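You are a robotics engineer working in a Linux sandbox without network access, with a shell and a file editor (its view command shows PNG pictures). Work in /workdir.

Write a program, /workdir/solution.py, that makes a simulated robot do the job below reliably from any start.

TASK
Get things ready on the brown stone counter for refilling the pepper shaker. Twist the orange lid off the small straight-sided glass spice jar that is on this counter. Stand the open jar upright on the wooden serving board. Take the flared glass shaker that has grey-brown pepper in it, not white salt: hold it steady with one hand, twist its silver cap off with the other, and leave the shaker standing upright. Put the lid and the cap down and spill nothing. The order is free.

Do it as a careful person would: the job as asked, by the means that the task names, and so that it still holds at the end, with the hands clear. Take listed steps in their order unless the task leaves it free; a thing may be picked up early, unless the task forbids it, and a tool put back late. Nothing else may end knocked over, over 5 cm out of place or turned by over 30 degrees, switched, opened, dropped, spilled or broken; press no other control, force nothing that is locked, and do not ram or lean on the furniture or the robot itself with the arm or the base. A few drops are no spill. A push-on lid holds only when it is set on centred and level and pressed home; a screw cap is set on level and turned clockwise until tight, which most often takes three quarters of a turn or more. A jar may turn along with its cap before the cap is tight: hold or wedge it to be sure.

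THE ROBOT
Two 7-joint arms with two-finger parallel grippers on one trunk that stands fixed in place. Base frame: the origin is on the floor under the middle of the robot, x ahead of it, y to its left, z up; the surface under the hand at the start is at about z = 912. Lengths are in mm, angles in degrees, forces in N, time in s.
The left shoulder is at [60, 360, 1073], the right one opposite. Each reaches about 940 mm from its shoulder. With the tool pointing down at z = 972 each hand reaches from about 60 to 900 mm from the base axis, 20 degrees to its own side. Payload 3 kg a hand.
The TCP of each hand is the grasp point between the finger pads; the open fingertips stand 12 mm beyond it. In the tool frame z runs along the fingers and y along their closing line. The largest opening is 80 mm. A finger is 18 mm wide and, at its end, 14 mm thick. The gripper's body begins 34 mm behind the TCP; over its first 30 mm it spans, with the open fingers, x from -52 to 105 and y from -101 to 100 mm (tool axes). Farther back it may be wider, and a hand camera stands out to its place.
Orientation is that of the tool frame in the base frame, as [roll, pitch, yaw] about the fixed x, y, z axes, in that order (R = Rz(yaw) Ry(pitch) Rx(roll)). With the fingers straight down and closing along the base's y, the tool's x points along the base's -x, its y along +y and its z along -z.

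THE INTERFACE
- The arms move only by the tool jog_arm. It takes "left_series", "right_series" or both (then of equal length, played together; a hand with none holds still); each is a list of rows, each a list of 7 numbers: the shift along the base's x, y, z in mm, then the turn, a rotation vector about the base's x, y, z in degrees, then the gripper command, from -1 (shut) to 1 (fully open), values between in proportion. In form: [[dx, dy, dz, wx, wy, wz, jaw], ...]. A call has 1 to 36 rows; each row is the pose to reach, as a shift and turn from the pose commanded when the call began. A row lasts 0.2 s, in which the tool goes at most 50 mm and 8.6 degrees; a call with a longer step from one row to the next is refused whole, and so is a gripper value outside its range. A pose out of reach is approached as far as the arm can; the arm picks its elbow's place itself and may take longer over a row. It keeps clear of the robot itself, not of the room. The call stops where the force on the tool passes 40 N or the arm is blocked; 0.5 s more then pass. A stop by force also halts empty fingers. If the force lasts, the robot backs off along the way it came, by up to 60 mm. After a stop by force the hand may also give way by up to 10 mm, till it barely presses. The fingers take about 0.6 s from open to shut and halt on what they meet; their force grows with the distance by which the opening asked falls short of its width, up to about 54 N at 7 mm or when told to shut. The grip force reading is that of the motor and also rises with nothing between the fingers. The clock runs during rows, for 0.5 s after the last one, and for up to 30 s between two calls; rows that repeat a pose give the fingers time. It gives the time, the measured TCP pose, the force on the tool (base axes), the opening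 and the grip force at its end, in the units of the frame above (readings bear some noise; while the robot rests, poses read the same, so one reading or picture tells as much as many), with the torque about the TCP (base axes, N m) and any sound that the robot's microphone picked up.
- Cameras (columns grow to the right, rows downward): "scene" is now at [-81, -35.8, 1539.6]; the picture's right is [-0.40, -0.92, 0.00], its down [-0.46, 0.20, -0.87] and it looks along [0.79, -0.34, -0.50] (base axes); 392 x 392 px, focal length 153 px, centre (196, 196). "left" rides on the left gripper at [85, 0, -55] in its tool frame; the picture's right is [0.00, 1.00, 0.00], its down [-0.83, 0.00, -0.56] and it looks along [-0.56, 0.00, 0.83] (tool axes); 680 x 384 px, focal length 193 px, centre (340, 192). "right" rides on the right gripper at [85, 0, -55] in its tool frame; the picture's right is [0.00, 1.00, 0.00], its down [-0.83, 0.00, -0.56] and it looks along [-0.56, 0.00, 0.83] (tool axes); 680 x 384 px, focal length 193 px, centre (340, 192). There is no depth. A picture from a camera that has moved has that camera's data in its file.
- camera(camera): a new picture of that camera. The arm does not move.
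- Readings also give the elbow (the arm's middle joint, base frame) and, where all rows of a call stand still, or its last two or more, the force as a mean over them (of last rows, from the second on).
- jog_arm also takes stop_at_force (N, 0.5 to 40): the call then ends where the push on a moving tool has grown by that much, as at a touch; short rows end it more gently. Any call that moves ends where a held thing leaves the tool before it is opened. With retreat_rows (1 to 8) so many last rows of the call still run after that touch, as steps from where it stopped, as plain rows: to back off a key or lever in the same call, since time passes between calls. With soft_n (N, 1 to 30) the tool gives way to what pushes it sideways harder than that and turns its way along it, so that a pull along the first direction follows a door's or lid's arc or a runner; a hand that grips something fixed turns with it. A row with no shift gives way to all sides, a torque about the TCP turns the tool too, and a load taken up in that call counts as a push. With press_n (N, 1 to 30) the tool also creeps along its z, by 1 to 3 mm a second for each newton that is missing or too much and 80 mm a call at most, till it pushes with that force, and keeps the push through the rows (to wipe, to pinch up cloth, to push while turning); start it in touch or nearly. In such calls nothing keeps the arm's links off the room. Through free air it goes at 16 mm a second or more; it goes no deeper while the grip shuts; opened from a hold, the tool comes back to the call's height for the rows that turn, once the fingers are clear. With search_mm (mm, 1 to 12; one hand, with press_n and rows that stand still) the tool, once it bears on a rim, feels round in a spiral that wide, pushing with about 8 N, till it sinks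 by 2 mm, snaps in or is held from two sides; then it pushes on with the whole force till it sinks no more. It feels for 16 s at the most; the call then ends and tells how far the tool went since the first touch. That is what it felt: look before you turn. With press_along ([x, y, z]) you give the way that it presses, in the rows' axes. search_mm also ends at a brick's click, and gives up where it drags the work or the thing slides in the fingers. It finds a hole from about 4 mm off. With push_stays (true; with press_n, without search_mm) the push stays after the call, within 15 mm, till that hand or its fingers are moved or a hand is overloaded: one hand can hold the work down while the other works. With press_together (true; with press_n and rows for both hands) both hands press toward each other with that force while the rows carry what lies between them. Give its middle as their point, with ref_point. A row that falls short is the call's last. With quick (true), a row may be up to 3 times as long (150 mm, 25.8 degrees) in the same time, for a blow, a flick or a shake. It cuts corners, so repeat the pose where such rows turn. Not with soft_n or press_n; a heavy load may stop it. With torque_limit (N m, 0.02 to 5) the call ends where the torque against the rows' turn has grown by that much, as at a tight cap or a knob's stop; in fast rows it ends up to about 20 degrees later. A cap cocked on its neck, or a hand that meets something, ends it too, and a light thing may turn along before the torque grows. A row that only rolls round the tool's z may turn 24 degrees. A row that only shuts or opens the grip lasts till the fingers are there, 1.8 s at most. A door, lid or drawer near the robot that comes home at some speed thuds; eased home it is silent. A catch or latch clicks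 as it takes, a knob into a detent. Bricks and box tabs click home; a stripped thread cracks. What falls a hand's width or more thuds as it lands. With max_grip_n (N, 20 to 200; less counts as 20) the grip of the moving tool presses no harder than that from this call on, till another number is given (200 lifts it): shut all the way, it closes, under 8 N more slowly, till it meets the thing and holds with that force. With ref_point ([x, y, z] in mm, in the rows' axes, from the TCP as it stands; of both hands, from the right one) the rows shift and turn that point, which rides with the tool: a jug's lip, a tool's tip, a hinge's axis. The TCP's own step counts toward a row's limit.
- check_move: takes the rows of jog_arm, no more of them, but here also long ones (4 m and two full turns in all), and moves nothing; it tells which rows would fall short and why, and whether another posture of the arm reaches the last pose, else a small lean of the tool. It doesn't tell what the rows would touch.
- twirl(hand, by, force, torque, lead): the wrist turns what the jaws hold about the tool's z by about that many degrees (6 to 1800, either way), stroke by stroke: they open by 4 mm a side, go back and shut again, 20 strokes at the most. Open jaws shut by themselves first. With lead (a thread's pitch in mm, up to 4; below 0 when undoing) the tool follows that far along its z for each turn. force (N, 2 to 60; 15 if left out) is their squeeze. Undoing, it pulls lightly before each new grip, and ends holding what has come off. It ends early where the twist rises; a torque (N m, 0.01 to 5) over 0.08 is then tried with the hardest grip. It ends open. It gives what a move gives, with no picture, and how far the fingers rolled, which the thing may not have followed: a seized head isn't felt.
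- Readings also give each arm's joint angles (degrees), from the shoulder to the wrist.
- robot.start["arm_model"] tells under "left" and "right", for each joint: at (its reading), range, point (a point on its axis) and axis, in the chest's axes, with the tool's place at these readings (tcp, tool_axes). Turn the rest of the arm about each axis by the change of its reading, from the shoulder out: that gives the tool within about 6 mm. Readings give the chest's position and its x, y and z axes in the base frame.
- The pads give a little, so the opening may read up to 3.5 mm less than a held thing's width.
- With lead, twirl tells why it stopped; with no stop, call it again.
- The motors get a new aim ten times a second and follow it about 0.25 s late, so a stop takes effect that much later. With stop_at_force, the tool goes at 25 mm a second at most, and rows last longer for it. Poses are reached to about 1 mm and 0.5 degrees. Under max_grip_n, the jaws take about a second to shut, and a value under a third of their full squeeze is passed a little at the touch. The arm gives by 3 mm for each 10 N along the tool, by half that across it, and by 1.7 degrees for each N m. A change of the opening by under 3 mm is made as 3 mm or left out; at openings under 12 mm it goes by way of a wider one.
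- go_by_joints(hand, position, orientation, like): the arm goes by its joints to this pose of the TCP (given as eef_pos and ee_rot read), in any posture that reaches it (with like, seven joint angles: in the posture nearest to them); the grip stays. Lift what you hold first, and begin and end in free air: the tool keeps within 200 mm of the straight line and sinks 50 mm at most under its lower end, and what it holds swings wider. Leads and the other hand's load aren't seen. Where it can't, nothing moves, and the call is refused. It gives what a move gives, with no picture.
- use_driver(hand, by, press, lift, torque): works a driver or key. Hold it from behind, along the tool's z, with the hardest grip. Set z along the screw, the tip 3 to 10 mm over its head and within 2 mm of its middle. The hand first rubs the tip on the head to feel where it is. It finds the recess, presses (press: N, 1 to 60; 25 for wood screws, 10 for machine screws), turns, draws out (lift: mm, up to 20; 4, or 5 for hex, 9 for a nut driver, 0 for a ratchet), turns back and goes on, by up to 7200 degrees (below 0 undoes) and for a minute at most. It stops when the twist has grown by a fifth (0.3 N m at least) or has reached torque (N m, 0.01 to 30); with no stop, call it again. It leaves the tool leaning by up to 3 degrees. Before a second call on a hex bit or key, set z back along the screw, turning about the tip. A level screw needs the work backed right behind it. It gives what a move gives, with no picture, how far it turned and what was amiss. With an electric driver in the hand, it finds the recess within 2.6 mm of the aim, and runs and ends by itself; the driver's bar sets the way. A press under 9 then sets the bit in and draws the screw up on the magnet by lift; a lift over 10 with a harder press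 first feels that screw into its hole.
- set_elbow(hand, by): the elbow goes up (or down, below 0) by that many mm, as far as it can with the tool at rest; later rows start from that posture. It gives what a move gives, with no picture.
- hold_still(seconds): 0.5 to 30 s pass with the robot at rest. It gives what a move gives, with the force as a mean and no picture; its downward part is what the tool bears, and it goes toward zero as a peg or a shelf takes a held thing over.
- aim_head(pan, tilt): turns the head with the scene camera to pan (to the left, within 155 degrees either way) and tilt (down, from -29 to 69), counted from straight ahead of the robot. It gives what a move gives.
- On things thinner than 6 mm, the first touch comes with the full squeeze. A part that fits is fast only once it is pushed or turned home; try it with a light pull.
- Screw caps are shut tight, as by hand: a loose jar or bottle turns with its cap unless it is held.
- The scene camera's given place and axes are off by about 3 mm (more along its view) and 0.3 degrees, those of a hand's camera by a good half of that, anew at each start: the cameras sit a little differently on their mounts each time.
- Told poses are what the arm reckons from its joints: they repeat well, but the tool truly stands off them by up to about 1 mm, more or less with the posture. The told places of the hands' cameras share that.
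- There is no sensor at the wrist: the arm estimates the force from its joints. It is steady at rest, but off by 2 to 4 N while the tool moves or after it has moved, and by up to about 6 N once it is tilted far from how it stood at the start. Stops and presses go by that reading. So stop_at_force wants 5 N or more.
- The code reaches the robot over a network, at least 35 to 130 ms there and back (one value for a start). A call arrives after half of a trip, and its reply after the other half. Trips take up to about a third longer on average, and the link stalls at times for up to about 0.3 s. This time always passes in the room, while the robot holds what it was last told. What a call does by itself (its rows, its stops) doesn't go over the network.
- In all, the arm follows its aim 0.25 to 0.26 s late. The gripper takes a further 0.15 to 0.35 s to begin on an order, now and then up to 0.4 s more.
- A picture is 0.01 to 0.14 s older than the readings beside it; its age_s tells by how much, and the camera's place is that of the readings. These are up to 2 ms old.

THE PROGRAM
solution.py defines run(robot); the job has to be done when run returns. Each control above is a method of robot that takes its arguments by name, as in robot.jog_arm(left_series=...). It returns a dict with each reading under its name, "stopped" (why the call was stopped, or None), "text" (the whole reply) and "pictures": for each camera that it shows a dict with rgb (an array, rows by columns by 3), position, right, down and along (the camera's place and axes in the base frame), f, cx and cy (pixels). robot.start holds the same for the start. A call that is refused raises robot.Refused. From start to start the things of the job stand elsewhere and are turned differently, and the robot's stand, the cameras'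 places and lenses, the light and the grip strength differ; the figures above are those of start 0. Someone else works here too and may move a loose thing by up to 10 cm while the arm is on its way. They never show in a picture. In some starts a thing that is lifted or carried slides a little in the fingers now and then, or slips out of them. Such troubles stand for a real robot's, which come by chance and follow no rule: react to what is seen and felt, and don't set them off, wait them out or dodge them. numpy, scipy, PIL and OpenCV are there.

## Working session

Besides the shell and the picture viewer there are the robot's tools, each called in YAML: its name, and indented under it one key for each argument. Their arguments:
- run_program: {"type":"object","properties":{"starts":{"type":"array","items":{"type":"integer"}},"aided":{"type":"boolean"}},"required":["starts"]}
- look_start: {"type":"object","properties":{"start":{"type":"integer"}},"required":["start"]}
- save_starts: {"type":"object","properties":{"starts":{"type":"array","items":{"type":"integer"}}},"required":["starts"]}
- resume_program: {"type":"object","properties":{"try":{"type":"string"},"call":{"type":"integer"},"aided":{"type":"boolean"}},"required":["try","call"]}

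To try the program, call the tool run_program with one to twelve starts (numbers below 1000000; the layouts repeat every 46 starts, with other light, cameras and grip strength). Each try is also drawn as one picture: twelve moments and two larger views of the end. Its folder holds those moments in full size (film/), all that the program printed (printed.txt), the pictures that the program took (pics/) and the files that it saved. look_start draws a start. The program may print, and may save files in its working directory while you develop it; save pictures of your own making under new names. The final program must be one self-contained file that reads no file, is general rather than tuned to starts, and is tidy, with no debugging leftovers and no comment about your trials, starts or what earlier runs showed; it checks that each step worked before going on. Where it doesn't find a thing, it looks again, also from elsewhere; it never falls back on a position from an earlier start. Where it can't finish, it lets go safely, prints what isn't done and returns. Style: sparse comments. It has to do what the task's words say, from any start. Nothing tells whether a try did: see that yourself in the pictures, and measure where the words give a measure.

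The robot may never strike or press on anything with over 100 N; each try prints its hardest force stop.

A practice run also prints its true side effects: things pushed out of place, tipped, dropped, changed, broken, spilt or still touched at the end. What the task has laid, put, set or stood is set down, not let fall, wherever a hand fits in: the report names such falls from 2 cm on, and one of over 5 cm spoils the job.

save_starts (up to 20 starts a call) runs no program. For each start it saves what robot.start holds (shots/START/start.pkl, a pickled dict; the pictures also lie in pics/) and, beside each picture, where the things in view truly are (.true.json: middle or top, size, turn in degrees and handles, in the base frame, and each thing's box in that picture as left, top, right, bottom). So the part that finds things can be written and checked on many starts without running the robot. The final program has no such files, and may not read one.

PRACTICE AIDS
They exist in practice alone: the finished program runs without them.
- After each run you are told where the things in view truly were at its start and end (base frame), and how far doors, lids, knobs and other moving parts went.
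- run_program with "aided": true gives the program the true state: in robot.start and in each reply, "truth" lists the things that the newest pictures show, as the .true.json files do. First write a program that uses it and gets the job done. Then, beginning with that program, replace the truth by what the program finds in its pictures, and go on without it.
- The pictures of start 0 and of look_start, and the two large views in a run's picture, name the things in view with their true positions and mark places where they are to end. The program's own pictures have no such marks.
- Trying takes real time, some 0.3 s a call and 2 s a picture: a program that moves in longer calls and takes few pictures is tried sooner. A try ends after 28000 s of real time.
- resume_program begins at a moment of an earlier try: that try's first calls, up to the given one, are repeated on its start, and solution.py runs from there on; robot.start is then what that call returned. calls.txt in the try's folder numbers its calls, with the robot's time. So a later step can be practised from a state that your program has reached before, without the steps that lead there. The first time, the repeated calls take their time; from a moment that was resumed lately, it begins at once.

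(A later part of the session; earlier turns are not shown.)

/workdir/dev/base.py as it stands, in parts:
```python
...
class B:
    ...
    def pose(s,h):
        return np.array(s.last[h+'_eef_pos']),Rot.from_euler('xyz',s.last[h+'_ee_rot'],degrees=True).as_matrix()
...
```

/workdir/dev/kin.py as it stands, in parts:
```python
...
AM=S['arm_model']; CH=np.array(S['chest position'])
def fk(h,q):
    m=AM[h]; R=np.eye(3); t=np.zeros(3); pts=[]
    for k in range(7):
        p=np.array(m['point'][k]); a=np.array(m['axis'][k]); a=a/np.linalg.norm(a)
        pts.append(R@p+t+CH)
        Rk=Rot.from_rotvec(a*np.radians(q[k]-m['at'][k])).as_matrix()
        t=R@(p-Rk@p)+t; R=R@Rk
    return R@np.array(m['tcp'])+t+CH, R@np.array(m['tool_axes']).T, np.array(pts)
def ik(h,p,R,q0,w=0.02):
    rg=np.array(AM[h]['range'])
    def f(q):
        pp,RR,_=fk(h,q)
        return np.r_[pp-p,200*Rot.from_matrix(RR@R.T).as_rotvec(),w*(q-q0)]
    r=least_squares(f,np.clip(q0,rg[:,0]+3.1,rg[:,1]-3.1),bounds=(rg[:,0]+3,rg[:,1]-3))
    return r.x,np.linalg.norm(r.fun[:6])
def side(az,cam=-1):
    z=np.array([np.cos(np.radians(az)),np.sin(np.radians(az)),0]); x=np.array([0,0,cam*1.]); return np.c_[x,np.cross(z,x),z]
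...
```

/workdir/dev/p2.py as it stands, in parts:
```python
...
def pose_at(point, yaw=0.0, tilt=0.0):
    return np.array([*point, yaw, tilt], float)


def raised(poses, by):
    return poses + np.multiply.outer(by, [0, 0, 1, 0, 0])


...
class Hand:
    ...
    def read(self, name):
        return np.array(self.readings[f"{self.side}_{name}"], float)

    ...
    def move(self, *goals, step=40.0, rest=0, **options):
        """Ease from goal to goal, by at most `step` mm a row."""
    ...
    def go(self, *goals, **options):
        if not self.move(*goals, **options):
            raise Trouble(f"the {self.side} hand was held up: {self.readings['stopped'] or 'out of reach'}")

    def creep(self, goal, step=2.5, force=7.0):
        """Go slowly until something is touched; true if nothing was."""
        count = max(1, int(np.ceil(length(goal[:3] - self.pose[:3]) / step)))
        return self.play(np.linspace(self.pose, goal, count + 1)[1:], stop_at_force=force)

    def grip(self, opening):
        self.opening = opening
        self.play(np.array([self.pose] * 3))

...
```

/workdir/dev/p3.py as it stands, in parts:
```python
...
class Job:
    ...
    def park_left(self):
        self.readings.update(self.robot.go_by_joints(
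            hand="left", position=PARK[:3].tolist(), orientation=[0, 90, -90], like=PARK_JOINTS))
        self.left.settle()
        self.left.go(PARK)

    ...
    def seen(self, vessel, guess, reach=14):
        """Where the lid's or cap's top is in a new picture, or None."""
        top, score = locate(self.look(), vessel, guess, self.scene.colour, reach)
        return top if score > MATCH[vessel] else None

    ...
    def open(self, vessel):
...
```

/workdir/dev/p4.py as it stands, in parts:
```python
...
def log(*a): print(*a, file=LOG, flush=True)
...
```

```bash
cd /workdir/runs; grep -h -E "heard|slid|left the|STOP" 015_*/log.txt | grep -v "by as much as was asked" | cut -c1-400; echo; echo 3; sed -n '/== stand/,$p' 015_start3/log.txt | cut -c1-200; echo 35; sed -n '/== survey/,$p' 015_start35/log.txt | tail -n +60 | cut -c1-170 | grep -v -E "^[0-9]+ t .* L "
```

```text
305 t 456.1 R [656.3, -334.8, 985.4] yaw 150 w 40.5 F [0.6, -0.7, -0.9] Mz -0.23 | w 54.7 F [-0.1, 1.4, -1.9] STOP stopped in row 17 (right hand): the arm was blocked (forearm on something outside); the commanded pose is now the measured one ['the right forearm leant on something, up to 45 N', 'hardest press of base, trunk or arm so far: 44 N', 'stops so far: 1', 'stopped in row 17 (right hand): t
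103 t 151.3 R [375.2, -174.9, 927.5] yaw 105 w 37.8 F [0.0, -0.8, 0.7] Mz 0.13 | w 41.3 F [-0.9, -1.2, 0.0] STOP stopped in row 7 (right hand): the force on the tool passed its limit at 40 N (the readings are from after the stop); the commanded pose is now the measured one ['stops so far: 1, the hardest at 40 N', 'stopped in row 7 (right hand): the force on the tool passed its limit at 40 N (the r

3
== stand
   choose_spot [ 610. -365. 1007.  45.  0.] room 29 0.3s
== take_back
114 t 183.6 R [469.8, -180.2, 974.0] yaw 45 w 54.0 F [0.6, -0.3, 0.8] Mz -0.03 | w 41.4 F [-4.9, -0.6, -3.2]  
   route 5 room 22 0.9s
115 t 188.8 R [492.8, -80.6, 1175.3] yaw 0 w 54.0 F [0.0, -1.0, 1.7] Mz 0.02 | w 41.4 F [-4.3, 0.7, -1.6]  
116 t 192.0 R [492.8, -80.3, 1112.5] yaw 0 w 54.0 F [1.3, 0.4, 1.1] Mz 0.2 | w 41.4 F [-3.1, 0.1, -2.3]  
117 t 193.6 R [492.8, -80.2, 1112.6] yaw 0 w 41.2 F [1.2, 0.8, 1.0] Mz 0.26 | w 41.4 F [-3.9, -0.3, -1.8]  
118 t 195.3 L [495.0, -79.9, 1061.1] yaw 125 w 80.0 F [-3.9, -0.3, -1.8] Mz 0.33 | w 41.2 F [1.1, 0.2, 1.0]  
119 t 199.1 L [399.7, 250.0, 1199.7] yaw 116 w 80.0 F [-6.1, -1.0, -3.3] Mz 0.67 | w 41.2 F [1.3, 0.0, 1.0]  
== set_down
   headroom 100.0  0.0s
   route 5 room 20 1.0s
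   TRUTH 120 spice jar [ 611. -364. 1058.    1.]
120 t 205.2 R [609.9, -365.4, 1106.8] yaw 45 w 32.5 F [1.0, -1.0, 0.9] Mz 0.15 | w 80.0 F [-5.0, 1.1, -5.2]  
35
   TRUTH 106 lid [ 432.  -64. 1157.    1.]
106 t 163.5 R [432.4, -64.8, 1164.4] yaw 140 w 38.2 F [0.0, 0.7, -0.9] Mz -0.15 | w 41.2 F [0.2, -0.6, -2.7]  
== lay_cover
   choose_spot [ 650. -175.  927.5 120.   0. ] room 29 0.2s
== set_down
   headroom 128.5  0.0s
   route 5 room 13 1.1s
   TRUTH 107 lid [ 650. -175. 1049.    1.]
107 t 169.3 R [650.4, -175.4, 1056.1] yaw 120 w 38.2 F [1.2, 0.3, 0.9] Mz 0.02 | w 41.2 F [-0.4, 0.5, -2.2]  
   TRUTH 108 lid [ 650. -175.  930.    1.]
108 t 174.7 R [650.5, -175.2, 937.4] yaw 120 w 38.2 F [-0.5, 0.8, 3.5] Mz -0.11 | w 41.2 F [-0.6, 0.7, -2.3]  
   TRUTH 109 lid [ 650. -174.  921.    1.]
109 t 176.8 R [650.7, -175.2, 928.7] yaw 120 w 38.2 F [0.2, 0.0, 3.4] Mz -0.07 | w 41.2 F [-0.5, 0.7, -2.3] STOP stopped in row 7 (right hand): the force on the tool chan
110 t 178.0 R [650.2, -175.2, 928.4] yaw 120 w 58.1 F [0.8, -0.6, 1.9] Mz -0.14 | w 41.2 F [-0.6, 0.7, -2.3]  
111 t 179.6 R [650.2, -175.2, 928.3] yaw 120 w 80.0 F [0.7, -0.6, 1.8] Mz -0.14 | w 41.2 F [-0.5, 0.7, -2.3]  
112 t 181.4 R [650.2, -175.3, 973.3] yaw 120 w 80.0 F [0.5, -0.8, -1.5] Mz -0.14 | w 41.2 F [-0.6, 0.9, -2.1]  
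   locate (([ 648.4, -173. , 930. ]), 0.8306783437728882)  0.1s
== stand
   choose_spot [ 465. -280. 1007. 105.  0.] room 29 0.3s
== take_back
114 t 184.1 R [650.2, -175.3, 973.2] yaw 120 w 54.0 F [0.6, -1.0, -1.5] Mz -0.16 | w 41.2 F [-0.6, 0.8, -2.2]  
   route 5 room 26 1.2s
115 t 191.3 R [431.9, -64.8, 1165.5] yaw -0 w 54.0 F [1.8, -1.1, 1.2] Mz -0.03 | w 41.2 F [-0.4, 0.9, -2.4]  
116 t 194.6 R [432.3, -64.6, 1103.2] yaw -0 w 54.0 F [0.2, -1.1, 1.6] Mz -0.05 | w 41.2 F [-0.7, 1.0, -2.4]  
117 t 196.8 R [432.4, -64.9, 1103.0] yaw -0 w 41.2 F [0.1, -0.7, 2.3] Mz -0.12 | w 41.2 F [-0.6, 1.4, -2.2]  
== set_down
   headroom 100.0  0.0s
   route 5 room 27 0.8s
   TRUTH 120 spice jar [ 464. -277. 1079.    0.]
120 t 208.6 R [464.4, -279.7, 1106.6] yaw 105 w 41.2 F [-0.2, 0.3, 0.1] Mz -0.08 | w 80.0 F [0.2, 0.3, -2.7]  
   TRUTH 121 spice jar [ 464. -277.  989.    0.]
121 t 212.8 R [464.9, -280.0, 1017.0] yaw 105 w 41.2 F [-0.4, -0.9, 1.2] Mz -0.09 | w 80.0 F [-0.1, 0.1, -2.9]  
   TRUTH 122 spice jar [ 463. -277.  982.    0.]
122 t 214.8 R [464.4, -279.7, 1009.6] yaw 105 w 41.2 F [1.1, 0.2, 1.3] Mz -0.11 | w 80.0 F [-0.4, 0.1, -2.7] STOP stopped in row 7 (right hand): the force on the tool cha
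123 t 216.5 R [464.4, -279.7, 1009.6] yaw 105 w 62.1 F [0.9, 0.0, 1.4] Mz -0.11 | w 80.0 F [-0.5, 0.1, -2.7]  
124 t 218.1 R [464.4, -279.7, 1009.6] yaw 105 w 80.0 F [0.9, 0.0, 1.3] Mz -0.11 | w 80.0 F [-0.5, 0.2, -2.8]  
125 t 219.9 R [464.2, -280.0, 1054.3] yaw 105 w 80.0 F [0.7, -0.3, -0.1] Mz -0.15 | w 80.0 F [-0.4, 0.5, -2.6]  
== survey
   route 1 room 22 0.0s
   find [ 585.5 -554.8 1014.4]  0.5s
== pick
   choose_grasp (([ 585.5, -554.8, 1010. , -30. ,  10. ]), np.float64(46.0)) room 31 0.0s
   route 5 room 22 0.8s
196 t 288.3 R [586.2, -554.7, 1055.3] yaw -30 w 80.0 F [0.0, -1.9, 2.1] Mz -0.24 | w 80.0 F [0.0, -0.2, -2.7]  
   locate (([ 585.9, -552.4, 1014.4]), 0.5353569984436035)  0.0s
198 t 289.7 R [585.5, -552.6, 1040.7] yaw -30 w 80.0 F [0.3, -0.4, 1.7] Mz -0.07 | w 80.0 F [-0.9, -0.4, -2.8]  
   locate (([ 585.9, -552.8, 1014.4]), 0.42896121740341187)  0.1s
== survey
   route 5 room 26 0.8s
   find [ 585.8 -555. 1014.4]  0.5s
== pick
   choose_grasp (([ 585.8, -555. , 1010. , -30. ,  10. ]), np.float64(46.0)) room 33 0.0s
   route 5 room 24 0.7s
269 t 357.1 R [586.3, -555.1, 1055.6] yaw -30 w 80.0 F [1.1, -0.3, 0.6] Mz -0.12 | w 80.0 F [-0.3, -0.3, -2.1]  
   locate (([ 585.8, -552.6, 1014.4]), 0.5705314874649048)  0.0s
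271 t 358.6 R [586.1, -552.3, 1040.0] yaw -30 w 80.0 F [-0.4, -1.4, 1.9] Mz -0.12 | w 80.0 F [0.2, -0.8, -2.2]  
   locate (([ 586.2, -553.4, 1014.4]), 0.53253573179245)  0.1s
273 t 359.6 R [586.4, -553.3, 1032.5] yaw -30 w 80.0 F [0.1, -0.7, 2.2] Mz -0.24 | w 80.0 F [0.0, -0.4, -2.5]  
274 t 361.2 R [586.5, -553.3, 1009.7] yaw -30 w 80.0 F [-0.1, -1.2, 2.1] Mz -0.21 | w 80.0 F [0.1, -0.5, -2.7]  
275 t 363.2 R [586.6, -553.2, 1009.9] yaw -30 w 40.9 F [0.0, -1.1, 2.1] Mz -0.21 | w 80.0 F [0.2, -0.6, -2.7]  
== hand_over
   choose_station [ 420. -95. 1025.]  0.0s
   headroom 65.0  0.0s
   TRUTH 276 pepper shaker [ 584. -553. 1026.    0.]
   TRUTH 276 pepper shaker cap [ 584. -553. 1072.    0.]
276 t 364.8 R [585.9, -553.7, 1074.7] yaw -30 w 40.9 F [0.0, -0.5, -1.9] Mz -0.2 | w 80.0 F [0.1, -0.6, -2.7]  
   route 5 room 19 0.9s
   TRUTH 277 pepper shaker [ 418.  -96. 1074.    0.]
   TRUTH 277 pepper shaker cap [ 418.  -96. 1119.    0.]
277 t 372.5 R [420.0, -95.4, 1122.4] yaw 0 w 40.9 F [0.7, -1.7, 0.0] Mz -0.08 | w 80.0 F [-0.5, -1.2, -2.1]  
   TRUTH 280 pepper shaker [ 420.  -95. 1075.    2.]
   TRUTH 280 pepper shaker cap [ 418.  -95. 1120.    2.]
281 t 381.9 R [420.3, -95.1, 1123.0] yaw 0 w 50.7 F [0.5, -1.4, 0.8] Mz -0.12 | w 54.7 F [1.0, 0.3, -2.6]  
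282 t 383.1 R [419.2, -95.1, 1153.6] yaw 0 w 50.7 F [0.8, -0.8, 0.3] Mz -0.2 | w 54.7 F [0.5, 0.1, -2.9]  
== unscrew
283 t 384.8 R [419.5, -95.3, 1153.7] yaw 0 w 79.8 F [1.5, -0.2, -0.1] Mz -0.22 | w 54.7 F [0.6, -0.1, -2.9]  
284 t 388.6 R [420.2, -94.9, 1157.1] yaw 70 w 79.8 F [1.2, -1.8, 0.0] Mz -0.24 | w 54.7 F [0.5, 0.4, -3.2]  
   locate (([ 418. , -91.8, 1127.4]), 0.8477196097373962)  0.0s
286 t 393.2 R [420.1, -95.0, 1157.1] yaw -20 w 79.8 F [0.1, -0.3, 1.0] Mz -0.18 | w 54.7 F [0.0, -0.1, -3.2]  
   locate (([ 420.8, -96.2, 1127.4]), 0.8095605969429016)  0.0s
   measure_top [ 417.1 -95.1 1130.9]  0.1s
288 t 395.0 R [420.1, -95.0, 1157.2] yaw -20 w 56.8 F [0.0, -0.3, 1.0] Mz -0.18 | w 54.7 F [-0.1, -0.1, -3.3]  
289 t 396.0 R [417.0, -95.4, 1128.1] yaw -20 w 56.8 F [1.9, -1.5, 2.1] Mz -0.02 | w 54.7 F [-0.2, 0.9, -2.6]  
290 t 398.1 R [417.3, -95.0, 1128.1] yaw -20 w 40.5 F [2.0, -1.3, 1.1] Mz -0.13 | w 54.7 F [-0.2, 0.7, -2.6]  
   TRUTH 291 pepper shaker cap [ 418.  -95. 1122.    1.]
291 t 405.3 R [418.7, -95.4, 1129.9] yaw 140 w 40.5 F [3.0, -2.0, 1.6] Mz -0.17 | w 54.7 F [-2.5, 2.3, -2.8]  
292 t 406.9 R [416.9, -95.1, 1129.4] yaw 140 w 56.4 F [1.3, -1.5, 0.0] Mz -0.24 | w 54.7 F [-0.1, 0.6, -3.3]  
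293 t 414.0 R [417.4, -95.2, 1129.5] yaw -20 w 56.4 F [-0.8, -1.1, -0.4] Mz -0.25 | w 54.7 F [0.4, -0.6, -2.2]  
294 t 415.6 R [417.4, -95.1, 1129.6] yaw -20 w 40.7 F [-0.4, -1.4, -0.6] Mz -0.24 | w 54.7 F [0.5, -0.8, -1.9]  
   TRUTH 295 pepper shaker cap [ 417.  -95. 1124.    0.]
295 t 422.8 R [417.8, -95.4, 1131.3] yaw 140 w 40.7 F [3.2, -3.6, 1.4] Mz -0.19 | w 54.7 F [-3.0, 2.4, -2.2]  
   TRUTH 296 pepper shaker cap [ 416.  -95. 1128.    0.]
296 t 424.0 R [417.5, -95.3, 1135.3] yaw 140 w 40.7 F [2.8, -2.0, -1.3] Mz -0.19 | w 54.7 F [-1.6, 1.4, -2.9]  
   TRUTH 297 pepper shaker cap [ 417.  -95. 1124.    1.]
297 t 424.8 R [417.8, -95.1, 1131.4] yaw 140 w 40.7 F [2.7, -0.1, 1.8] Mz -0.12 | w 54.7 F [-1.6, 0.8, -3.0]  
298 t 426.2 R [417.0, -94.7, 1131.3] yaw 140 w 56.6 F [0.5, -0.4, 1.0] Mz -0.06 | w 54.7 F [0.1, 1.0, -3.6]  
299 t 433.2 R [417.1, -95.5, 1130.8] yaw -20 w 56.6 F [0.4, 0.2, 0.2] Mz -0.08 | w 54.7 F [-0.4, 0.4, -1.7]  
300 t 434.9 R [417.1, -95.4, 1130.9] yaw -20 w 40.5 F [0.2, -0.1, 0.5] Mz -0.09 | w 54.9 F [-0.3, 0.1, -2.1]  
301 t 442.1 R [417.6, -95.5, 1132.2] yaw 140 w 40.5 F [4.2, -2.0, -0.5] Mz -0.1 | w 54.7 F [-3.7, 2.0, -1.5]  
   TRUTH 302 pepper shaker cap [ 416.  -95. 1130.    2.]
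302 t 443.3 R [417.5, -95.1, 1137.1] yaw 140 w 40.5 F [1.9, -1.1, -2.1] Mz -0.22 | w 54.7 F [-1.5, 1.1, -2.5]  
   TRUTH 303 pepper shaker cap [ 417.  -95. 1157.    2.]
303 t 445.3 R [417.5, -95.5, 1163.9] yaw 140 w 40.5 F [0.5, -0.8, -0.9] Mz -0.26 | w 54.7 F [-1.0, 0.7, -2.5]  
== lay_cover
   choose_spot [ 655. -335.  924.5 150.   0. ] room 30 0.2s
== set_down
   headroom 131.5  0.0s
   route 5 room 13 1.1s
   TRUTH 304 pepper shaker cap [ 654. -335. 1048.    2.]
304 t 452.1 R [655.4, -335.0, 1055.0] yaw 150 w 40.5 F [-0.3, 0.4, -1.5] Mz -0.15 | w 54.7 F [0.3, 0.5, -2.7]  
   TRUTH 305 pepper shaker cap [ 655. -334.  978.    1.]
305 t 456.1 R [656.3, -334.8, 985.4] yaw 150 w 40.5 F [0.6, -0.7, -0.9] Mz -0.23 | w 54.7 F [-0.1, 1.4, -1.9] STOP stopped in row 17 (right hand): the arm was blocked (fo
   TRUTH 306 pepper shaker cap [ 602. -312.  923.  170.]
306 t 457.3 R [656.2, -334.5, 985.0] yaw 150 w 60.4 F [0.6, -0.9, -0.9] Mz -0.22 | w 54.7 F [-0.1, 1.3, -1.9]  ['the right forearm leant on something, up to 8 N', 'hardes
   TRUTH 307 pepper shaker cap [ 605. -305.  919.  180.]
307 t 458.9 R [656.0, -334.0, 986.6] yaw 150 w 79.4 F [0.4, -1.1, -0.2] Mz -0.18 | w 54.7 F [-0.1, 1.3, -1.9]  ['the right forearm leant on something, up to 14 N', 'harde
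308 t 460.7 R [656.6, -334.6, 1029.5] yaw 150 w 79.4 F [-0.5, 0.1, -1.4] Mz -0.24 | w 54.7 F [0.1, 1.2, -2.2]  ['the right forearm leant on something, up to 14 N', 'harde
   locate (([ 659.8, -335.8, 927. ]), 0.33343854546546936)  0.0s
```

```bash
cd /workdir/runs; cat > ../dev/slides.py <<'E'
import sys,re,glob,numpy as np
for d in sorted(glob.glob(sys.argv[1]+'*')):
    pend={}; sec=''; out=[]; last=None
    for l in open(d+'/log.txt'):
        if l.startswith('=='): sec=l[3:].strip()
        m=re.match(r'\s+TRUTH (\d+) (.*?) \[(.*)\]',l)
        if m: pend[m[2]]=np.array(m[3].split(),float); continue
        m=re.match(r'(\d+) t (\S+) R \[(.*?)\] yaw \S+ w (\S+)',l)
        if m:
            p=np.array(m[3].split(','),float)
            for n,c in pend.items():
                if n in('spice jar','pepper shaker') and np.hypot(*(c[:2]-p[:2]))<30 and float(m[4])<45: out.append('%s%s:%.0f/%.0f°'%(n[0],m[1],p[2]-c[2]+(50 if n[0]=='s' else 49),c[3]))
            pend={}
    print(d[-8:],' '.join(out))
E
python ../dev/slides.py 015; head -c 1500 015_start35/calls.txt; grep -n "^30[3-6]\b" 015_start35/calls.txt | cut -c1-300
```

```text
_start14 s79:75/0° s80:75/0° s114:75/1° s115:75/1° s116:76/0° p197:98/0° p198:98/0° p212:102/1° p232:92/2° p233:93/2° p234:92/1°
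_start17 s79:75/0° s80:75/0° s114:76/1° s115:77/1° s116:77/1° p196:96/0° p197:97/0° p198:97/1° p232:95/1° p233:95/1° p234:95/1°
5_start2 s79:74/0° s80:75/0° s114:76/0° s115:75/0° s116:76/0° p197:97/0° p198:97/0° p232:93/1° p233:95/1° p234:95/1°
_start26 s79:74/0° s80:75/0° s94:103/0° s114:76/1° s115:75/1° s116:76/1° p197:97/0° p198:96/0° p232:93/1° p233:93/1° p234:93/1°
5_start3 s79:75/0° s80:74/0° s94:105/0° s120:99/1°
_start34 s79:75/0° s80:75/0° s114:74/3° s115:74/3° s116:74/3° p270:97/1° p271:96/0° p305:90/2° p306:90/2° p307:90/1°
_start35 s79:75/0° s80:75/0° s98:106/1° s120:78/0° s121:78/0° s122:78/0° p276:98/0° p277:97/0°
_start36 s79:75/0° s80:75/0° s114:75/0° s115:75/0° s116:75/0° p197:97/1° p198:97/1° p232:91/0° p233:92/0° p234:91/0°
_start40 s79:76/0° s80:75/0° s99:107/1° s100:136/0° s114:76/0° s115:77/0° s116:77/0° p197:97/1°
_start43 s79:76/0° s80:75/0° s114:74/1° s115:75/1° s116:75/1° p197:98/0° p198:97/0° p232:91/1° p233:91/1° p234:91/1°
_start44 s83:77/0° s84:76/0° s118:76/0° s119:76/0° s120:76/0° p205:98/0° p206:98/0° p220:101/1° p224:102/1° p226:134/0° p240:91/0° p241:92/0° p242:91/0°
5_start8 s79:75/0° s80:75/0° s114:76/3° s115:76/3° s116:76/2° p197:98/1° p198:97/1° p232:94/2° p233:94/2° p234:94/2°
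1 5.1 s go_by_joints
2 5.9 s jog_arm
3 7.2 s jog_arm
4 8.0 s jog_arm
5 11.8 s jog_arm
6 11.9 s camera
7 12.9 s jog_arm
8 13.1 s camera
9 14.1 s jog_arm
10 14.2 s camera
11 15.3 s jog_arm
12 15.4 s camera
13 16.4 s jog_arm
14 16.5 s camera
15 17.6 s jog_arm
16 17.7 s camera
17 18.7 s jog_arm
18 18.9 s camera
19 19.9 s jog_arm
20 20.0 s camera
21 21.1 s jog_arm
22 21.2 s camera
23 22.2 s jog_arm
24 22.3 s camera
25 23.4 s jog_arm
26 23.5 s camera
27 24.5 s jog_arm
28 24.6 s camera
29 25.7 s jog_arm
30 25.8 s camera
31 26.8 s jog_arm
32 26.9 s camera
33 34.0 s jog_arm
34 35.6 s jog_arm
35 35.7 s camera
36 36.9 s jog_arm
37 37.0 s camera
38 38.1 s jog_arm
39 38.2 s camera
40 39.2 s jog_arm
41 39.3 s camera
42 40.4 s jog_arm
43 40.5 s camera
44 41.6 s jog_arm
45 41.8 s camera
46 42.8 s jog_arm
47 42.9 s camera
48 44.0 s jog_arm
49 44.1 s camera
50 45.1 s jog_arm
51 45.3 s camera
52 46.3 s jog_arm
53 46.4 s camera
54 48.0 s jog_arm
55 48.1 s camera
56 49.2 s jog_arm
57 49.3 s camera
58 50.3 s jog_arm
59 50.4 s camera
60 51.4 s jog_arm
61 51.5 s camera
62 52.6 s jog_arm
63 52.7 s camera
64 53.7 s jog_arm
65 53.9 s camera
66 54.9 s jog_arm
67 55.0 s camera
68 56.0 s jog_arm
69 56.2 s camera
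70 57.2 s jog_arm
71 57.3 s camera
72 76.5 s jog_arm
73 76.6 s camera
74 77.9 s jog_arm
75 78.0 s camera
76 78.9 s jog_arm
77 81.5 s jog_arm
78 83.4 s jog_arm
79 85.8 s jog_arm
80 88.9 s jog_arm
81 92.1 s jog_arm
82 94.6 s jog_arm
83 96.6 s jog_arm
84 98.2 s jog_arm
85 99.8 s jog_arm
86 101.5 s jo303:303 445.3 s jog_arm
304:304 452.1 s jog_arm
305:305 456.1 s jog_arm
306:306 457.3 s jog_arm
```

View /workdir/runs/015_start35/film/11_461s.png

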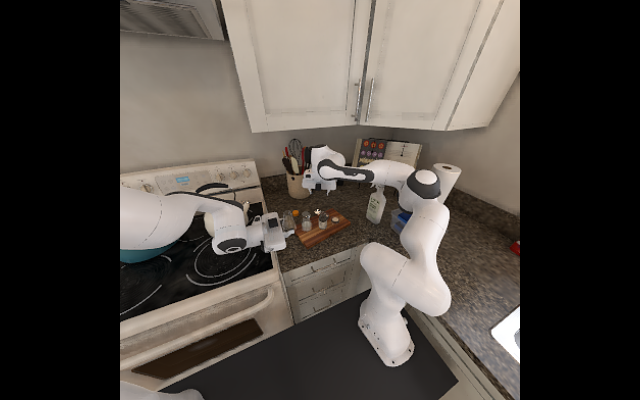

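```bash
cd /workdir/runs; sed -n '/== hand_over/,/== stand/p' 015_start3/log.txt | cut -c1-150 | grep -v "^9[0-9] t"; echo 43;  sed -n '/== lay_cover/,/== stand/p' 015_start43/log.txt | head -12 | cut -c1-150; echo 34; grep -E "locate|find|grasp" 015_start34/log.txt; grep -h locate 015*/log.txt | awk '{print substr($(NF-1),1,4)}' | sort | head -30 | tr '\n' ' '
```

```text
== hand_over
   choose_station [ 495. -80. 1035.]  0.0s
   headroom 120.0  0.0s
   TRUTH 79 spice jar [ 572. -162. 1082.    0.]
   TRUTH 79 lid [ 572. -162. 1127.    0.]
79 t 86.5 R [573.4, -162.3, 1107.1] yaw -10 w 41.6 F [0.0, -0.5, -1.8] Mz 0.04 | w 80.0 F [-3.1, -0.7, -2.8]  
   route 1 room 48 0.0s
   TRUTH 80 spice jar [ 494.  -80. 1086.    0.]
   TRUTH 80 lid [ 494.  -80. 1130.    0.]
80 t 88.5 R [494.6, -80.0, 1110.5] yaw 0 w 41.6 F [0.9, -1.2, -1.3] Mz 0.03 | w 80.0 F [-2.8, -1.4, -2.5]  
81 t 92.0 L [494.5, -34.9, 1062.3] yaw -146 w 80.0 F [-2.5, 0.1, -4.3] Mz 0.23 | w 41.6 F [1.4, 0.4, -1.3]  
82 t 94.4 L [494.6, -80.1, 1061.9] yaw -124 w 80.0 F [-4.1, 0.4, -2.8] Mz 0.46 | w 41.6 F [0.9, 1.2, -1.5]  
83 t 96.2 L [494.5, -80.0, 1061.8] yaw 58 w 41.4 F [-5.0, 0.8, -2.6] Mz 0.53 | w 41.6 F [1.6, 1.3, -1.8]  
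84 t 97.7 R [494.8, -80.0, 1110.1] yaw 0 w 51.4 F [1.4, 1.2, -0.6] Mz 0.12 | w 41.4 F [-4.6, 0.9, -2.7]  
85 t 99.3 R [494.8, -80.3, 1163.9] yaw 0 w 51.4 F [0.5, 0.2, 0.2] Mz 0.15 | w 41.4 F [-4.9, 1.3, -2.3]  
== unscrew
86 t 100.8 R [494.7, -80.2, 1163.9] yaw 0 w 79.6 F [0.4, 0.2, 0.2] Mz 0.14 | w 41.4 F [-4.9, 1.5, -2.4]  
87 t 104.4 R [495.2, -80.5, 1167.7] yaw 70 w 79.6 F [0.8, 0.6, 1.5] Mz 0.11 | w 41.4 F [-4.8, 1.3, -2.5]  
   locate (([ 493.4, -78.4, 1138. ]), 0.8617101907730103)  0.1s
89 t 109.1 R [495.0, -80.2, 1167.4] yaw -20 w 79.6 F [0.5, 2.1, 2.0] Mz 0.07 | w 41.4 F [-4.9, 1.2, -2.4]  
   locate (([ 494.6, -80.8, 1138. ]), 0.8418476581573486)  0.0s
   measure_top [ 492.8 -80.1 1140. ]  0.2s
   TRUTH 94 spice jar [ 494.  -80. 1084.    0.]
   TRUTH 98 lid [ 492.  -80. 1133.    1.]
   TRUTH 99 lid [ 492.  -80. 1136.    1.]
   TRUTH 100 lid [ 492.  -80. 1132.    1.]
100 t 140.3 R [493.1, -80.6, 1140.3] yaw 140 w 38.2 F [5.1, -1.9, 2.0] Mz 0.34 | w 41.4 F [-9.0, 1.6, -3.8]  
   TRUTH 101 lid [ 494.  -80. 1132.    0.]
101 t 142.4 R [493.1, -80.9, 1140.5] yaw 140 w 54.4 F [0.8, -0.7, 0.5] Mz 0.32 | w 41.4 F [-4.1, -1.3, -2.9]  
102 t 149.4 R [492.8, -80.2, 1140.0] yaw -20 w 54.4 F [1.4, -0.5, 2.3] Mz 0.23 | w 41.4 F [-2.9, 0.5, -3.4]  
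103 t 151.1 R [492.9, -80.2, 1140.0] yaw -20 w 37.8 F [0.8, -0.6, 2.1] Mz 0.27 | w 41.4 F [-2.4, 0.5, -3.7]  
104 t 158.3 R [493.4, -80.6, 1141.3] yaw 140 w 37.8 F [5.2, -2.2, 1.8] Mz 0.14 | w 41.4 F [-6.0, 2.5, -1.7]  
   TRUTH 105 lid [ 492.  -80. 1138.    0.]
105 t 159.6 R [493.1, -80.4, 1146.1] yaw 140 w 37.8 F [3.1, 0.4, 0.4] Mz 0.05 | w 41.4 F [-4.5, 1.0, -3.5]  
   TRUTH 106 lid [ 492.  -80. 1166.    0.]
106 t 161.6 R [492.3, -80.2, 1173.5] yaw 140 w 37.8 F [2.2, 0.1, 1.1] Mz 0.12 | w 41.4 F [-3.6, 0.7, -2.2]  
== lay_cover
   choose_spot [ 470. -180.  927.5  45.   0. ] room 30 0.3s
== set_down
   headroom 128.5  0.0s
   route 5 room 18 1.3s
   TRUTH 107 lid [ 471. -180. 1048.    1.]
107 t 168.8 R [470.3, -180.1, 1055.7] yaw 45 w 37.8 F [1.2, 0.4, 1.3] Mz 0.3 | w 41.4 F [-4.2, -0.3, -2.8]  
   TRUTH 108 lid [ 470. -179.  930.    1.]
108 t 174.2 R [470.0, -180.0, 937.6] yaw 45 w 37.8 F [1.6, 0.6, 1.8] Mz 0.4 | w 41.4 F [-4.7, 0.9, -4.8]  
   TRUTH 109 lid [ 471. -179.  921.    1.]
109 t 176.2 R [470.0, -179.7, 928.8] yaw 45 w 37.8 F [1.4, 0.8, 2.9] Mz 0.35 | w 41.4 F [-5.2, 1.0, -2.9] STOP stopped in row 7 (right hand): the forc
110 t 177.5 R [470.0, -179.7, 928.7] yaw 45 w 58.0 F [1.4, 0.9, 2.7] Mz 0.34 | w 41.4 F [-5.3, 0.9, -3.0]  
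111 t 179.1 R [470.1, -179.7, 928.7] yaw 45 w 79.8 F [1.4, 0.9, 2.8] Mz 0.33 | w 41.4 F [-5.3, 1.0, -2.9]  
112 t 181.0 R [469.9, -180.2, 974.2] yaw 45 w 79.8 F [0.7, -0.3, 0.8] Mz -0.03 | w 41.4 F [-4.9, -0.7, -3.1]  
   locate (([ 470., -178., 930.]), 0.8577117919921875)  0.0s
== stand
43
== lay_cover
   choose_spot [ 375. -175.  927.5 105.   0. ] room 29 0.2s
== set_down
   headroom 128.5  0.0s
   route 5 room 13 1.3s
   TRUTH 101 lid [ 374. -175. 1050.    0.]
101 t 144.0 R [374.5, -174.8, 1056.5] yaw 105 w 37.8 F [-1.0, -1.0, -0.7] Mz 0.06 | w 41.3 F [-1.5, -1.5, 0.4]  
   TRUTH 102 lid [ 374. -175.  931.    0.]
102 t 149.3 R [374.2, -174.8, 937.6] yaw 105 w 37.8 F [-0.9, -0.1, 0.8] Mz 0.01 | w 41.3 F [-1.1, -1.1, 0.0]  
   TRUTH 103 lid [ 375. -175.  921.    0.]
103 t 151.3 R [375.2, -174.9, 927.5] yaw 105 w 37.8 F [0.0, -0.8, 0.7] Mz 0.13 | w 41.3 F [-0.9, -1.2, 0.0] STOP stopped in row 7 (right hand): the fo
104 t 152.9 R [375.2, -174.9, 927.4] yaw 105 w 57.7 F [-0.1, -1.3, 0.9] Mz 0.12 | w 41.3 F [-0.9, -1.2, -0.1]  ['stops so far: 1, the hardest at 40 N'
34
   find [ 582.7 -399.7 1015. ]  0.9s
   choose_grasp (([ 582.7, -399.7, 987. ,  0. ,  0. ]), np.float64(69.0)) room 41 0.0s
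   locate (([ 578.3, -396.1, 1015. ]), 0.8171699643135071)  0.1s
   locate (([ 577.9, -395.7, 1015. ]), 0.8618846535682678)  0.0s
   locate (([ 450.4, -82. , 1128. ]), 0.8082523941993713)  0.0s
   locate (([ 450., -80., 1128.]), 0.7448961734771729)  0.1s
   locate (([ 433.6, -332.8, 930. ]), 0.7964900732040405)  0.1s
   find [ 640.1 -551.3 1014.4]  0.6s
   choose_grasp (([ 640.1, -551.3, 1010. , -30. ,  10. ]), np.float64(46.0)) room 37 0.0s
   locate (([ 639.7, -549.7, 1014.4]), 0.5360172390937805)  0.0s
   locate (([ 639.3, -549.3, 1014.4]), 0.45623934268951416)  0.1s
   find [ 641.7 -551.7 1014.4]  0.9s
   choose_grasp (([ 641.7, -551.7, 1010. , -30. ,  0. ]), np.float64(46.0)) room 26 0.0s
   locate (([ 640.5, -549.3, 1014.4]), 0.7313026189804077)  0.0s
   locate (([ 640.5, -549.3, 1014.4]), 0.7569552659988403)  0.1s
   locate (([ 450.4, -80.4, 1127.4]), 0.7526031136512756)  0.0s
   locate (([ 450. , -79.6, 1127.4]), 0.7404251098632812)  0.0s
   locate (([ 546.6, -306.2, 927. ]), 0.7440602779388428)  0.0s
0.33 0.42 0.45 0.53 0.53 0.53 0.57 0.65 0.66 0.69 0.71 0.71 0.72 0.72 0.72 0.72 0.72 0.72 0.73 0.73 0.73 0.73 0.74 0.74 0.74 0.74 0.74 0.74 0.74 0.74 
```

```bash
cd /workdir/dev; cat > e_slip.py <<'E'

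LOG=open('log.txt','w')
np.set_printoptions(precision=1, suppress=True, linewidth=200)
def log(*a): print(*a,file=LOG,flush=True)
def things(r):
    t=r['truth']; t=t.get('things',t) if isinstance(t,dict) else t
    return {q['name']:q for q in t}
def run(robot):
    job=Job(robot); R=job.right; T=things(robot.start); job.park_left()
    c=np.array(T['spice jar']['centre'],float); n='spice jar'
    R.go(pose_at((R.pose[0],R.pose[1],1230)),pose_at((c[0]-60,c[1],1230)),pose_at((c[0],c[1],1060)))
    for k in range(5):
        c=np.array(things(robot.camera(camera='right'))[n]['centre'],float); g=pose_at((c[0],c[1],984)); log('lift',k,c)
        if abs(c[2]-962)>3: break
        R.go(raised(g,60),g,step=20); R.grip(0); last=0
        for i,p in enumerate([raised(g,z) for z in (10,25,50,80,120)]+[g+[-40,-60*(j%2),120,0,0] for j in range(8)]+[raised(g,120),raised(g,40)]):
            R.move(p,step=25); r=job.readings; t=things(r).get(n)
            off=np.array(t['centre'])-R.read('eef_pos')+[0,0,22]
            if abs(off[2]-last)>1.4 or 'heard' in r['text']: log('  ',i,r['clock'],off,t['tilt'],'w',r['right_width'],'g',r['right_grasp_force'],r['right_wrist_force'],[l for l in r['text'].split('\n') if 'heard' in l]); last=off[2]
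            if r['right_width']<20: break
        if r['right_width']>20: R.creep(raised(g,-3),3,6)
        R.grip(80); R.go(raised(R.pose,70))
E
cat p1.py p2.py p3.py e_slip.py > ../solution.py
```

```text
(no output)
```

run_program:
  starts: [3]
  aided: true

```text
start 3: the program ran to its end; ended at 146 s after 97 calls; force stops 0; side effects: spice jar was dropped, not set down; spice jar was let fall 6 cm into its place; picture: runs/016_start3/film.png
truly, at the start (base frame, mm): spice jar middle [573.0, -162.0, 962.0], turned 7.0 degrees; wooden serving board middle [654.0, -365.0, 922.0], turned 126.0 degrees; pepper shaker middle [650.0, -617.0, 961.0], turned 16.0 degrees; stone counter spray trigger middle [581.0, -578.0, 1123.0], turned to -0.0 degrees (shut 0.0, open 24.0); stone counter spray bottle middle [540.0, -584.0, 1034.0], turned -172.0 degrees; lid middle [573.0, -162.0, 1006.0], turned 7.0 degrees; blue sponge middle [379.0, -697.0, 991.0]; pepper shaker cap middle [650.0, -617.0, 1007.0], turned 16.0 degrees; blue sponge middle [359.0, -708.0, 961.0]; salt shaker cap middle [625.0, -285.0, 1027.0], turned 125.0 degrees; clear plastic tub middle [355.0, -700.0, 962.0], turned -88.0 degrees; blue sponge middle [375.0, -694.0, 931.0]; salt shaker middle [625.0, -285.0, 981.0], turned 125.0 degrees; paper towel roll middle [448.0, -910.0, 1082.0], turned -90.0 degrees; tealight middle [675.0, -442.0, 944.0], turned 125.0 degrees; glass tealight holder middle [675.0, -442.0, 945.0], turned 125.0 degrees
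truly, at the end (base frame, mm): spice jar middle [575.0, -167.0, 962.0], turned 15.0 degrees; wooden serving board middle [654.0, -365.0, 922.0], turned 126.0 degrees; pepper shaker middle [650.0, -617.0, 961.0], turned 16.0 degrees; lid middle [575.0, -167.0, 1006.0], turned 15.0 degrees; salt shaker cap middle [625.0, -285.0, 1027.0], turned 125.0 degrees; salt shaker middle [625.0, -285.0, 981.0], turned 125.0 degrees; tealight middle [705.0, -383.0, 943.0], turned -165.0 degrees; glass tealight holder middle [705.0, -383.0, 945.0], turned 125.0 degrees; tealight middle [675.0, -442.0, 944.0], turned 125.0 degrees; glass tealight holder middle [675.0, -442.0, 945.0], turned 125.0 degrees; kettle whistle cap middle [800.0, 77.0, 1045.0], turned to -0.0 degrees (shut 0.0, open 70.0); top counter drawer middle [692.0, -239.0, 747.0], slid to 0.0 (shut 0.0, open 420.0); cream silicone spatula middle [911.0, -305.0, 1075.0], turned -147.0 degrees; dark brown spatula middle [931.0, -284.0, 1074.0], turned -99.0 degrees; black serving spoon middle [905.0, -356.0, 1098.0], turned -169.0 degrees; steel whisk middle [949.0, -277.0, 1069.0], turned -155.0 degrees
truly, parts that move: stone counter spray trigger turns from 0 (shut) to 24 (open) degrees: -0 at the start, -0 to -0 on the way, -0 at the end; kettle whistle cap turns from 0 (shut) to 70 (open) degrees: -0 at the start, -0 to -0 on the way, -0 at the end; top counter drawer slides from 0 (shut) to 420 (open) mm: 0 at the start, 0 to 0 on the way, 0 at the end
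```

```bash
cat /workdir/runs/016_start3/log.txt
```

```text
lift 0 [ 573. -162.  962.]
   3 19.7 [ -0.1   3.9 -74.6] 8 w 42.4 g 0.0 [2.0, -0.7, 0.7] []
   4 20.3 [ -0.2  -2.  -82.2] 2 w 17.8 g 0.1 [1.6, 1.1, -0.1] []
lift 1 [ 574. -166.  962.]
   4 33.7 [-0.3  0.2 -5. ] 0 w 41.4 g 41.4 [1.7, -0.1, -0.9] []
lift 2 [ 574. -166.  962.]
lift 3 [ 575. -166.  962.]
   6 97.3 [-0.6  0.1 -2.5] 0 w 41.4 g 43.1 [1.6, 1.5, -0.6] []
lift 4 [ 575. -166.  962.]
   4 125.1 [-0.4  0.1 -2.3] 0 w 41.4 g 43.0 [1.4, 1.5, 0.7] []
```

```bash
cd /workdir/runs/016_start3; tail -6 calls.txt; sed -n 3,20p calls.txt; cat printed.txt; ls film
```

```text
92 136.4 s jog_arm
93 138.1 s jog_arm
94 139.8 s jog_arm
95 143.4 s jog_arm
96 145.1 s jog_arm
97 146.3 s jog_arm
3 11.7 s jog_arm
4 11.8 s camera
5 13.9 s jog_arm
6 15.9 s jog_arm
7 16.8 s jog_arm
8 17.6 s jog_arm
9 18.6 s jog_arm
10 19.7 s jog_arm
11 20.3 s jog_arm
12 22.4 s jog_arm
13 23.6 s jog_arm
14 23.7 s camera
15 26.8 s jog_arm
16 28.6 s jog_arm
17 29.5 s jog_arm
18 30.4 s jog_arm
19 31.4 s jog_arm
20 32.4 s jog_arm
00_0s.png
01_12s.png
02_22s.png
03_39s.png
04_52s.png
05_63s.png
06_74s.png
07_90s.png
08_100s.png
09_120s.png
10_134s.png
11_146s.png
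```

```bash
cd /workdir/dev
cat kin.py | head -60
```

```text
import numpy as np, pickle
from scipy.spatial.transform import Rotation as Rot
from scipy.optimize import least_squares
S=pickle.load(open('/workdir/shots/0/start.pkl','rb'))
AM=S['arm_model']; CH=np.array(S['chest position'])
def fk(h,q):
    m=AM[h]; R=np.eye(3); t=np.zeros(3); pts=[]
    for k in range(7):
        p=np.array(m['point'][k]); a=np.array(m['axis'][k]); a=a/np.linalg.norm(a)
        pts.append(R@p+t+CH)
        Rk=Rot.from_rotvec(a*np.radians(q[k]-m['at'][k])).as_matrix()
        t=R@(p-Rk@p)+t; R=R@Rk
    return R@np.array(m['tcp'])+t+CH, R@np.array(m['tool_axes']).T, np.array(pts)
def ik(h,p,R,q0,w=0.02):
    rg=np.array(AM[h]['range'])
    def f(q):
        pp,RR,_=fk(h,q)
        return np.r_[pp-p,200*Rot.from_matrix(RR@R.T).as_rotvec(),w*(q-q0)]
    r=least_squares(f,np.clip(q0,rg[:,0]+3.1,rg[:,1]-3.1),bounds=(rg[:,0]+3,rg[:,1]-3))
    return r.x,np.linalg.norm(r.fun[:6])
def side(az,cam=-1):
    z=np.array([np.cos(np.radians(az)),np.sin(np.radians(az)),0]); x=np.array([0,0,cam*1.]); return np.c_[x,np.cross(z,x),z]
if __name__=='__main__':
    np.set_printoptions(precision=0,suppress=True,linewidth=200)
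    rng=np.random.default_rng(0)
    for az in(-45,-70,-90):
      print(az)
      for k in range(8):
        q0=np.array(AM['left']['at'])+rng.normal(0,40,7)*(k>0)
        q,e=ik('left',np.array([430,-200,1100.]),side(az),q0)
        p,R,pts=fk('left',q)
        print(q,round(e,1),'elbow',pts[3],'wrist',pts[4])
```

```bash
cd /workdir/dev; python - <<'E'
from kin import *
np.set_printoptions(precision=0,suppress=True,linewidth=200)
print(np.array(AM['left']['range']).tolist())
rng=np.random.default_rng(0)
for az in (0,-25):
  for P in [(370,-150,940),(520,-200,940),(370,-330,940),(260,-150,945)]:
    print(az,P); seen=[]
    for k in range(14):
        q0=np.array([-40,10,0,120,0,90,0])+rng.normal(0,[30,30,30,20,90,50,90])
        q,e=ik('left',np.array(P,float),side(az),q0)
        p,R,pts=fk('left',q); rg=np.array(AM['left']['range']); m=np.minimum(q-rg[:,0],rg[:,1]-q).min()
        if e<1 and pts[3][2]>1100: seen.append((-m,q,pts[3],pts[4]))
    for m,q,a,b in sorted(seen,key=lambda t:t[0])[:3]: print('  ',q,'margin %.0f'%-m,'elbow',a,'wrist',b)
E
```

```text
[[-164.0, 164.0], [-99.0, 99.0], [-164.0, 164.0], [6.0, 174.0], [-164.0, 164.0], [-33.0, 179.0], [-209.0, 119.0]]
0 (370, -150, 940)
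0 (520, -200, 940)
0 (370, -330, 940)
   [  38.   77.   65.   86. -152.  115.  116.] margin 3 elbow [ 262.  106. 1110.] wrist [ 163. -251.  979.]
   [  38.   77.   65.   86. -152.  115.  116.] margin 3 elbow [ 262.  106. 1110.] wrist [ 163. -251.  979.]
0 (260, -150, 945)
-25 (370, -150, 940)
   [-128.  -21. -161.  136. -134.   78. -202.] margin 3 elbow [ 154.  195. 1339.] wrist [ 196.  -33. 1022.]
-25 (520, -200, 940)
   [  41.   34.   17.  113. -147.   66. -206.] margin 3 elbow [ 227.  181. 1289.] wrist [ 349.  -77. 1019.]
-25 (370, -330, 940)
-25 (260, -150, 945)
```

```bash
cd /workdir/dev; cat > scan.py <<'E'
from kin import *
import sys
np.set_printoptions(precision=0,suppress=True,linewidth=200)
rg=np.array(AM['left']['range'])
def ik2(p,R,q0):
    def f(q):
        pp,RR,_=fk('left',q); m=np.minimum(q-rg[:,0],rg[:,1]-q)
        return np.r_[pp-p,200*Rot.from_matrix(RR@R.T).as_rotvec(),0.05*np.maximum(30-m,0)]
    r=least_squares(f,np.clip(q0,rg[:,0]+1,rg[:,1]-1),bounds=(rg[:,0],rg[:,1]),max_nfev=60)
    return r.x,np.linalg.norm(r.fun[:6])
rng=np.random.default_rng(0)
for az in eval(sys.argv[1]):
  for P in eval(sys.argv[2]):
    seen=[]
    for k in range(16):
        q,e=ik2(np.array(P,float),side(az),rng.uniform(rg[:,0],rg[:,1])*0.8)
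        p,R,pts=fk('left',q); m=np.minimum(q-rg[:,0],rg[:,1]-q).min()
        if e<1 and not any(np.linalg.norm(pts[3]-s[2])<50 and abs(q[4]-s[1][4])<40 for s in seen): seen.append((-m,q,pts[3],pts[4]))
    print(az,P)
    for m,q,a,b in sorted(seen,key=lambda t:t[0])[:3]: print('  ',q,'margin %.0f'%-m,'elbow',a,'wrist',b)
E
(python scan.py "[0,15]" "[(370,-150,940),(520,-150,940),(370,-280,940)]" > /tmp/a.txt & python scan.py "[-20,-40]" "[(370,-150,940),(520,-150,940),(370,-280,940)]" > /tmp/b.txt; wait); cat /tmp/a.txt /tmp/b.txt
```

```text
0 (370, -150, 940)
   [150.  96. -77. 130.  -2.  20. 106.] margin 3 elbow [-170.  135. 1019.] wrist [163. -65. 965.]
   [ 103.   31.  -27.  123.  -93.   73. -207.] margin 2 elbow [  46.  131. 1306.] wrist [ 163. -110. 1018.]
   [ -61.  -38.  135.  123.  -86.   63. -207.] margin 2 elbow [  -5.  122. 1287.] wrist [ 163. -110. 1018.]
0 (520, -150, 940)
   [  93.   41.  -35.  110. -101.   58. -206.] margin 3 elbow [  97.  101. 1269.] wrist [ 313. -111. 1019.]
   [126.  99. -82. 117. -11.   8. 113.] margin 0 elbow [ -56.   61. 1012.] wrist [313. -69. 974.]
   [   1.   71.   68.  117. -161.  110.  119.] margin 0 elbow [ 368.  279. 1147.] wrist [313. -73. 983.]
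0 (370, -280, 940)
   [135.  92. -79. 101. -12.  35. 109.] margin 7 elbow [-105.   79. 1047.] wrist [ 163. -197.  969.]
   [  30.   74.   67.  100. -152.  120.  119.] margin 0 elbow [ 294.  138. 1127.] wrist [ 163. -203.  983.]
15 (370, -150, 940)
   [145.  88. -76. 119. -10.  42. 110.] margin 9 elbow [-152.  112. 1064.] wrist [ 149. -124.  970.]
15 (520, -150, 940)
   [-57. -93. 101. 108.  -9.  31. 108.] margin 6 elbow [ -45.   53. 1040.] wrist [ 298. -123.  968.]
   [  10.   75.   69.  107. -154.  123.  119.] margin 0 elbow [ 356.  232. 1127.] wrist [ 300. -129.  983.]
15 (370, -280, 940)
   [-53. -86. 107.  85. -16.  59. 110.] margin 9 elbow [ -66.   59. 1072.] wrist [ 149. -253.  970.]
   [-140.  -78. -114.   84. -145.  130.  119.] margin 0 elbow [ 254.   99. 1106.] wrist [ 150. -259.  983.]
-20 (370, -150, 940)
   [ 135.   48.  -65.  130. -108.   42. -185.] margin 24 elbow [ -71.  126. 1259.] wrist [ 178.  -72. 1028.]
   [ 141.   61.  -73.  129. -103.   30. -181.] margin 23 elbow [-116.  118. 1203.] wrist [ 176.  -78. 1028.]
   [ 105.   26.  -33.  132. -118.   65. -195.] margin 14 elbow [  50.  155. 1327.] wrist [ 183.  -58. 1025.]
-20 (520, -150, 940)
   [  95.   38.  -41.  117. -130.   51. -186.] margin 23 elbow [  94.  113. 1284.] wrist [ 329.  -70. 1028.]
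   [115.  90. -65. 115.  54. -31.  43.] margin 2 elbow [  -7.   42. 1036.] wrist [346. -22. 876.]
-20 (370, -280, 940)
   [ 125.   59.  -61.  106.  -90.   36. -202.] margin 7 elbow [ -49.   80. 1200.] wrist [ 187. -178. 1022.]
   [138.  99. -83. 114. -18.   4. 119.] margin 0 elbow [-116.   91. 1014.] wrist [ 202. -137.  983.]
   [  18.   70.   67.  114. -162.  103.  119.] margin 0 elbow [ 330.  194. 1151.] wrist [ 202. -137.  983.]
-40 (370, -150, 940)
   [-24.  92.  72. 142. 163.  79. 100.] margin 1 elbow [ 380.  416. 1038.] wrist [267.  50. 955.]
-40 (520, -150, 940)
   [-27.  92.  76. 122. 164.  57. 103.] margin 0 elbow [ 378.  430. 1044.] wrist [417.  49. 960.]
-40 (370, -280, 940)
   [ 131.   69.  -70.  108. -129.   26. -159.] margin 30 elbow [ -80.   78. 1160.] wrist [ 191. -171. 1022.]
   [ 115.   45.  -48.  112. -134.   45. -179.] margin 30 elbow [   7.   97. 1259.] wrist [ 211. -148. 1028.]
   [-52. -92. 112. 113.  45. -33.  52.] margin 0 elbow [ -73.   65. 1030.] wrist [256. -94. 886.]
```

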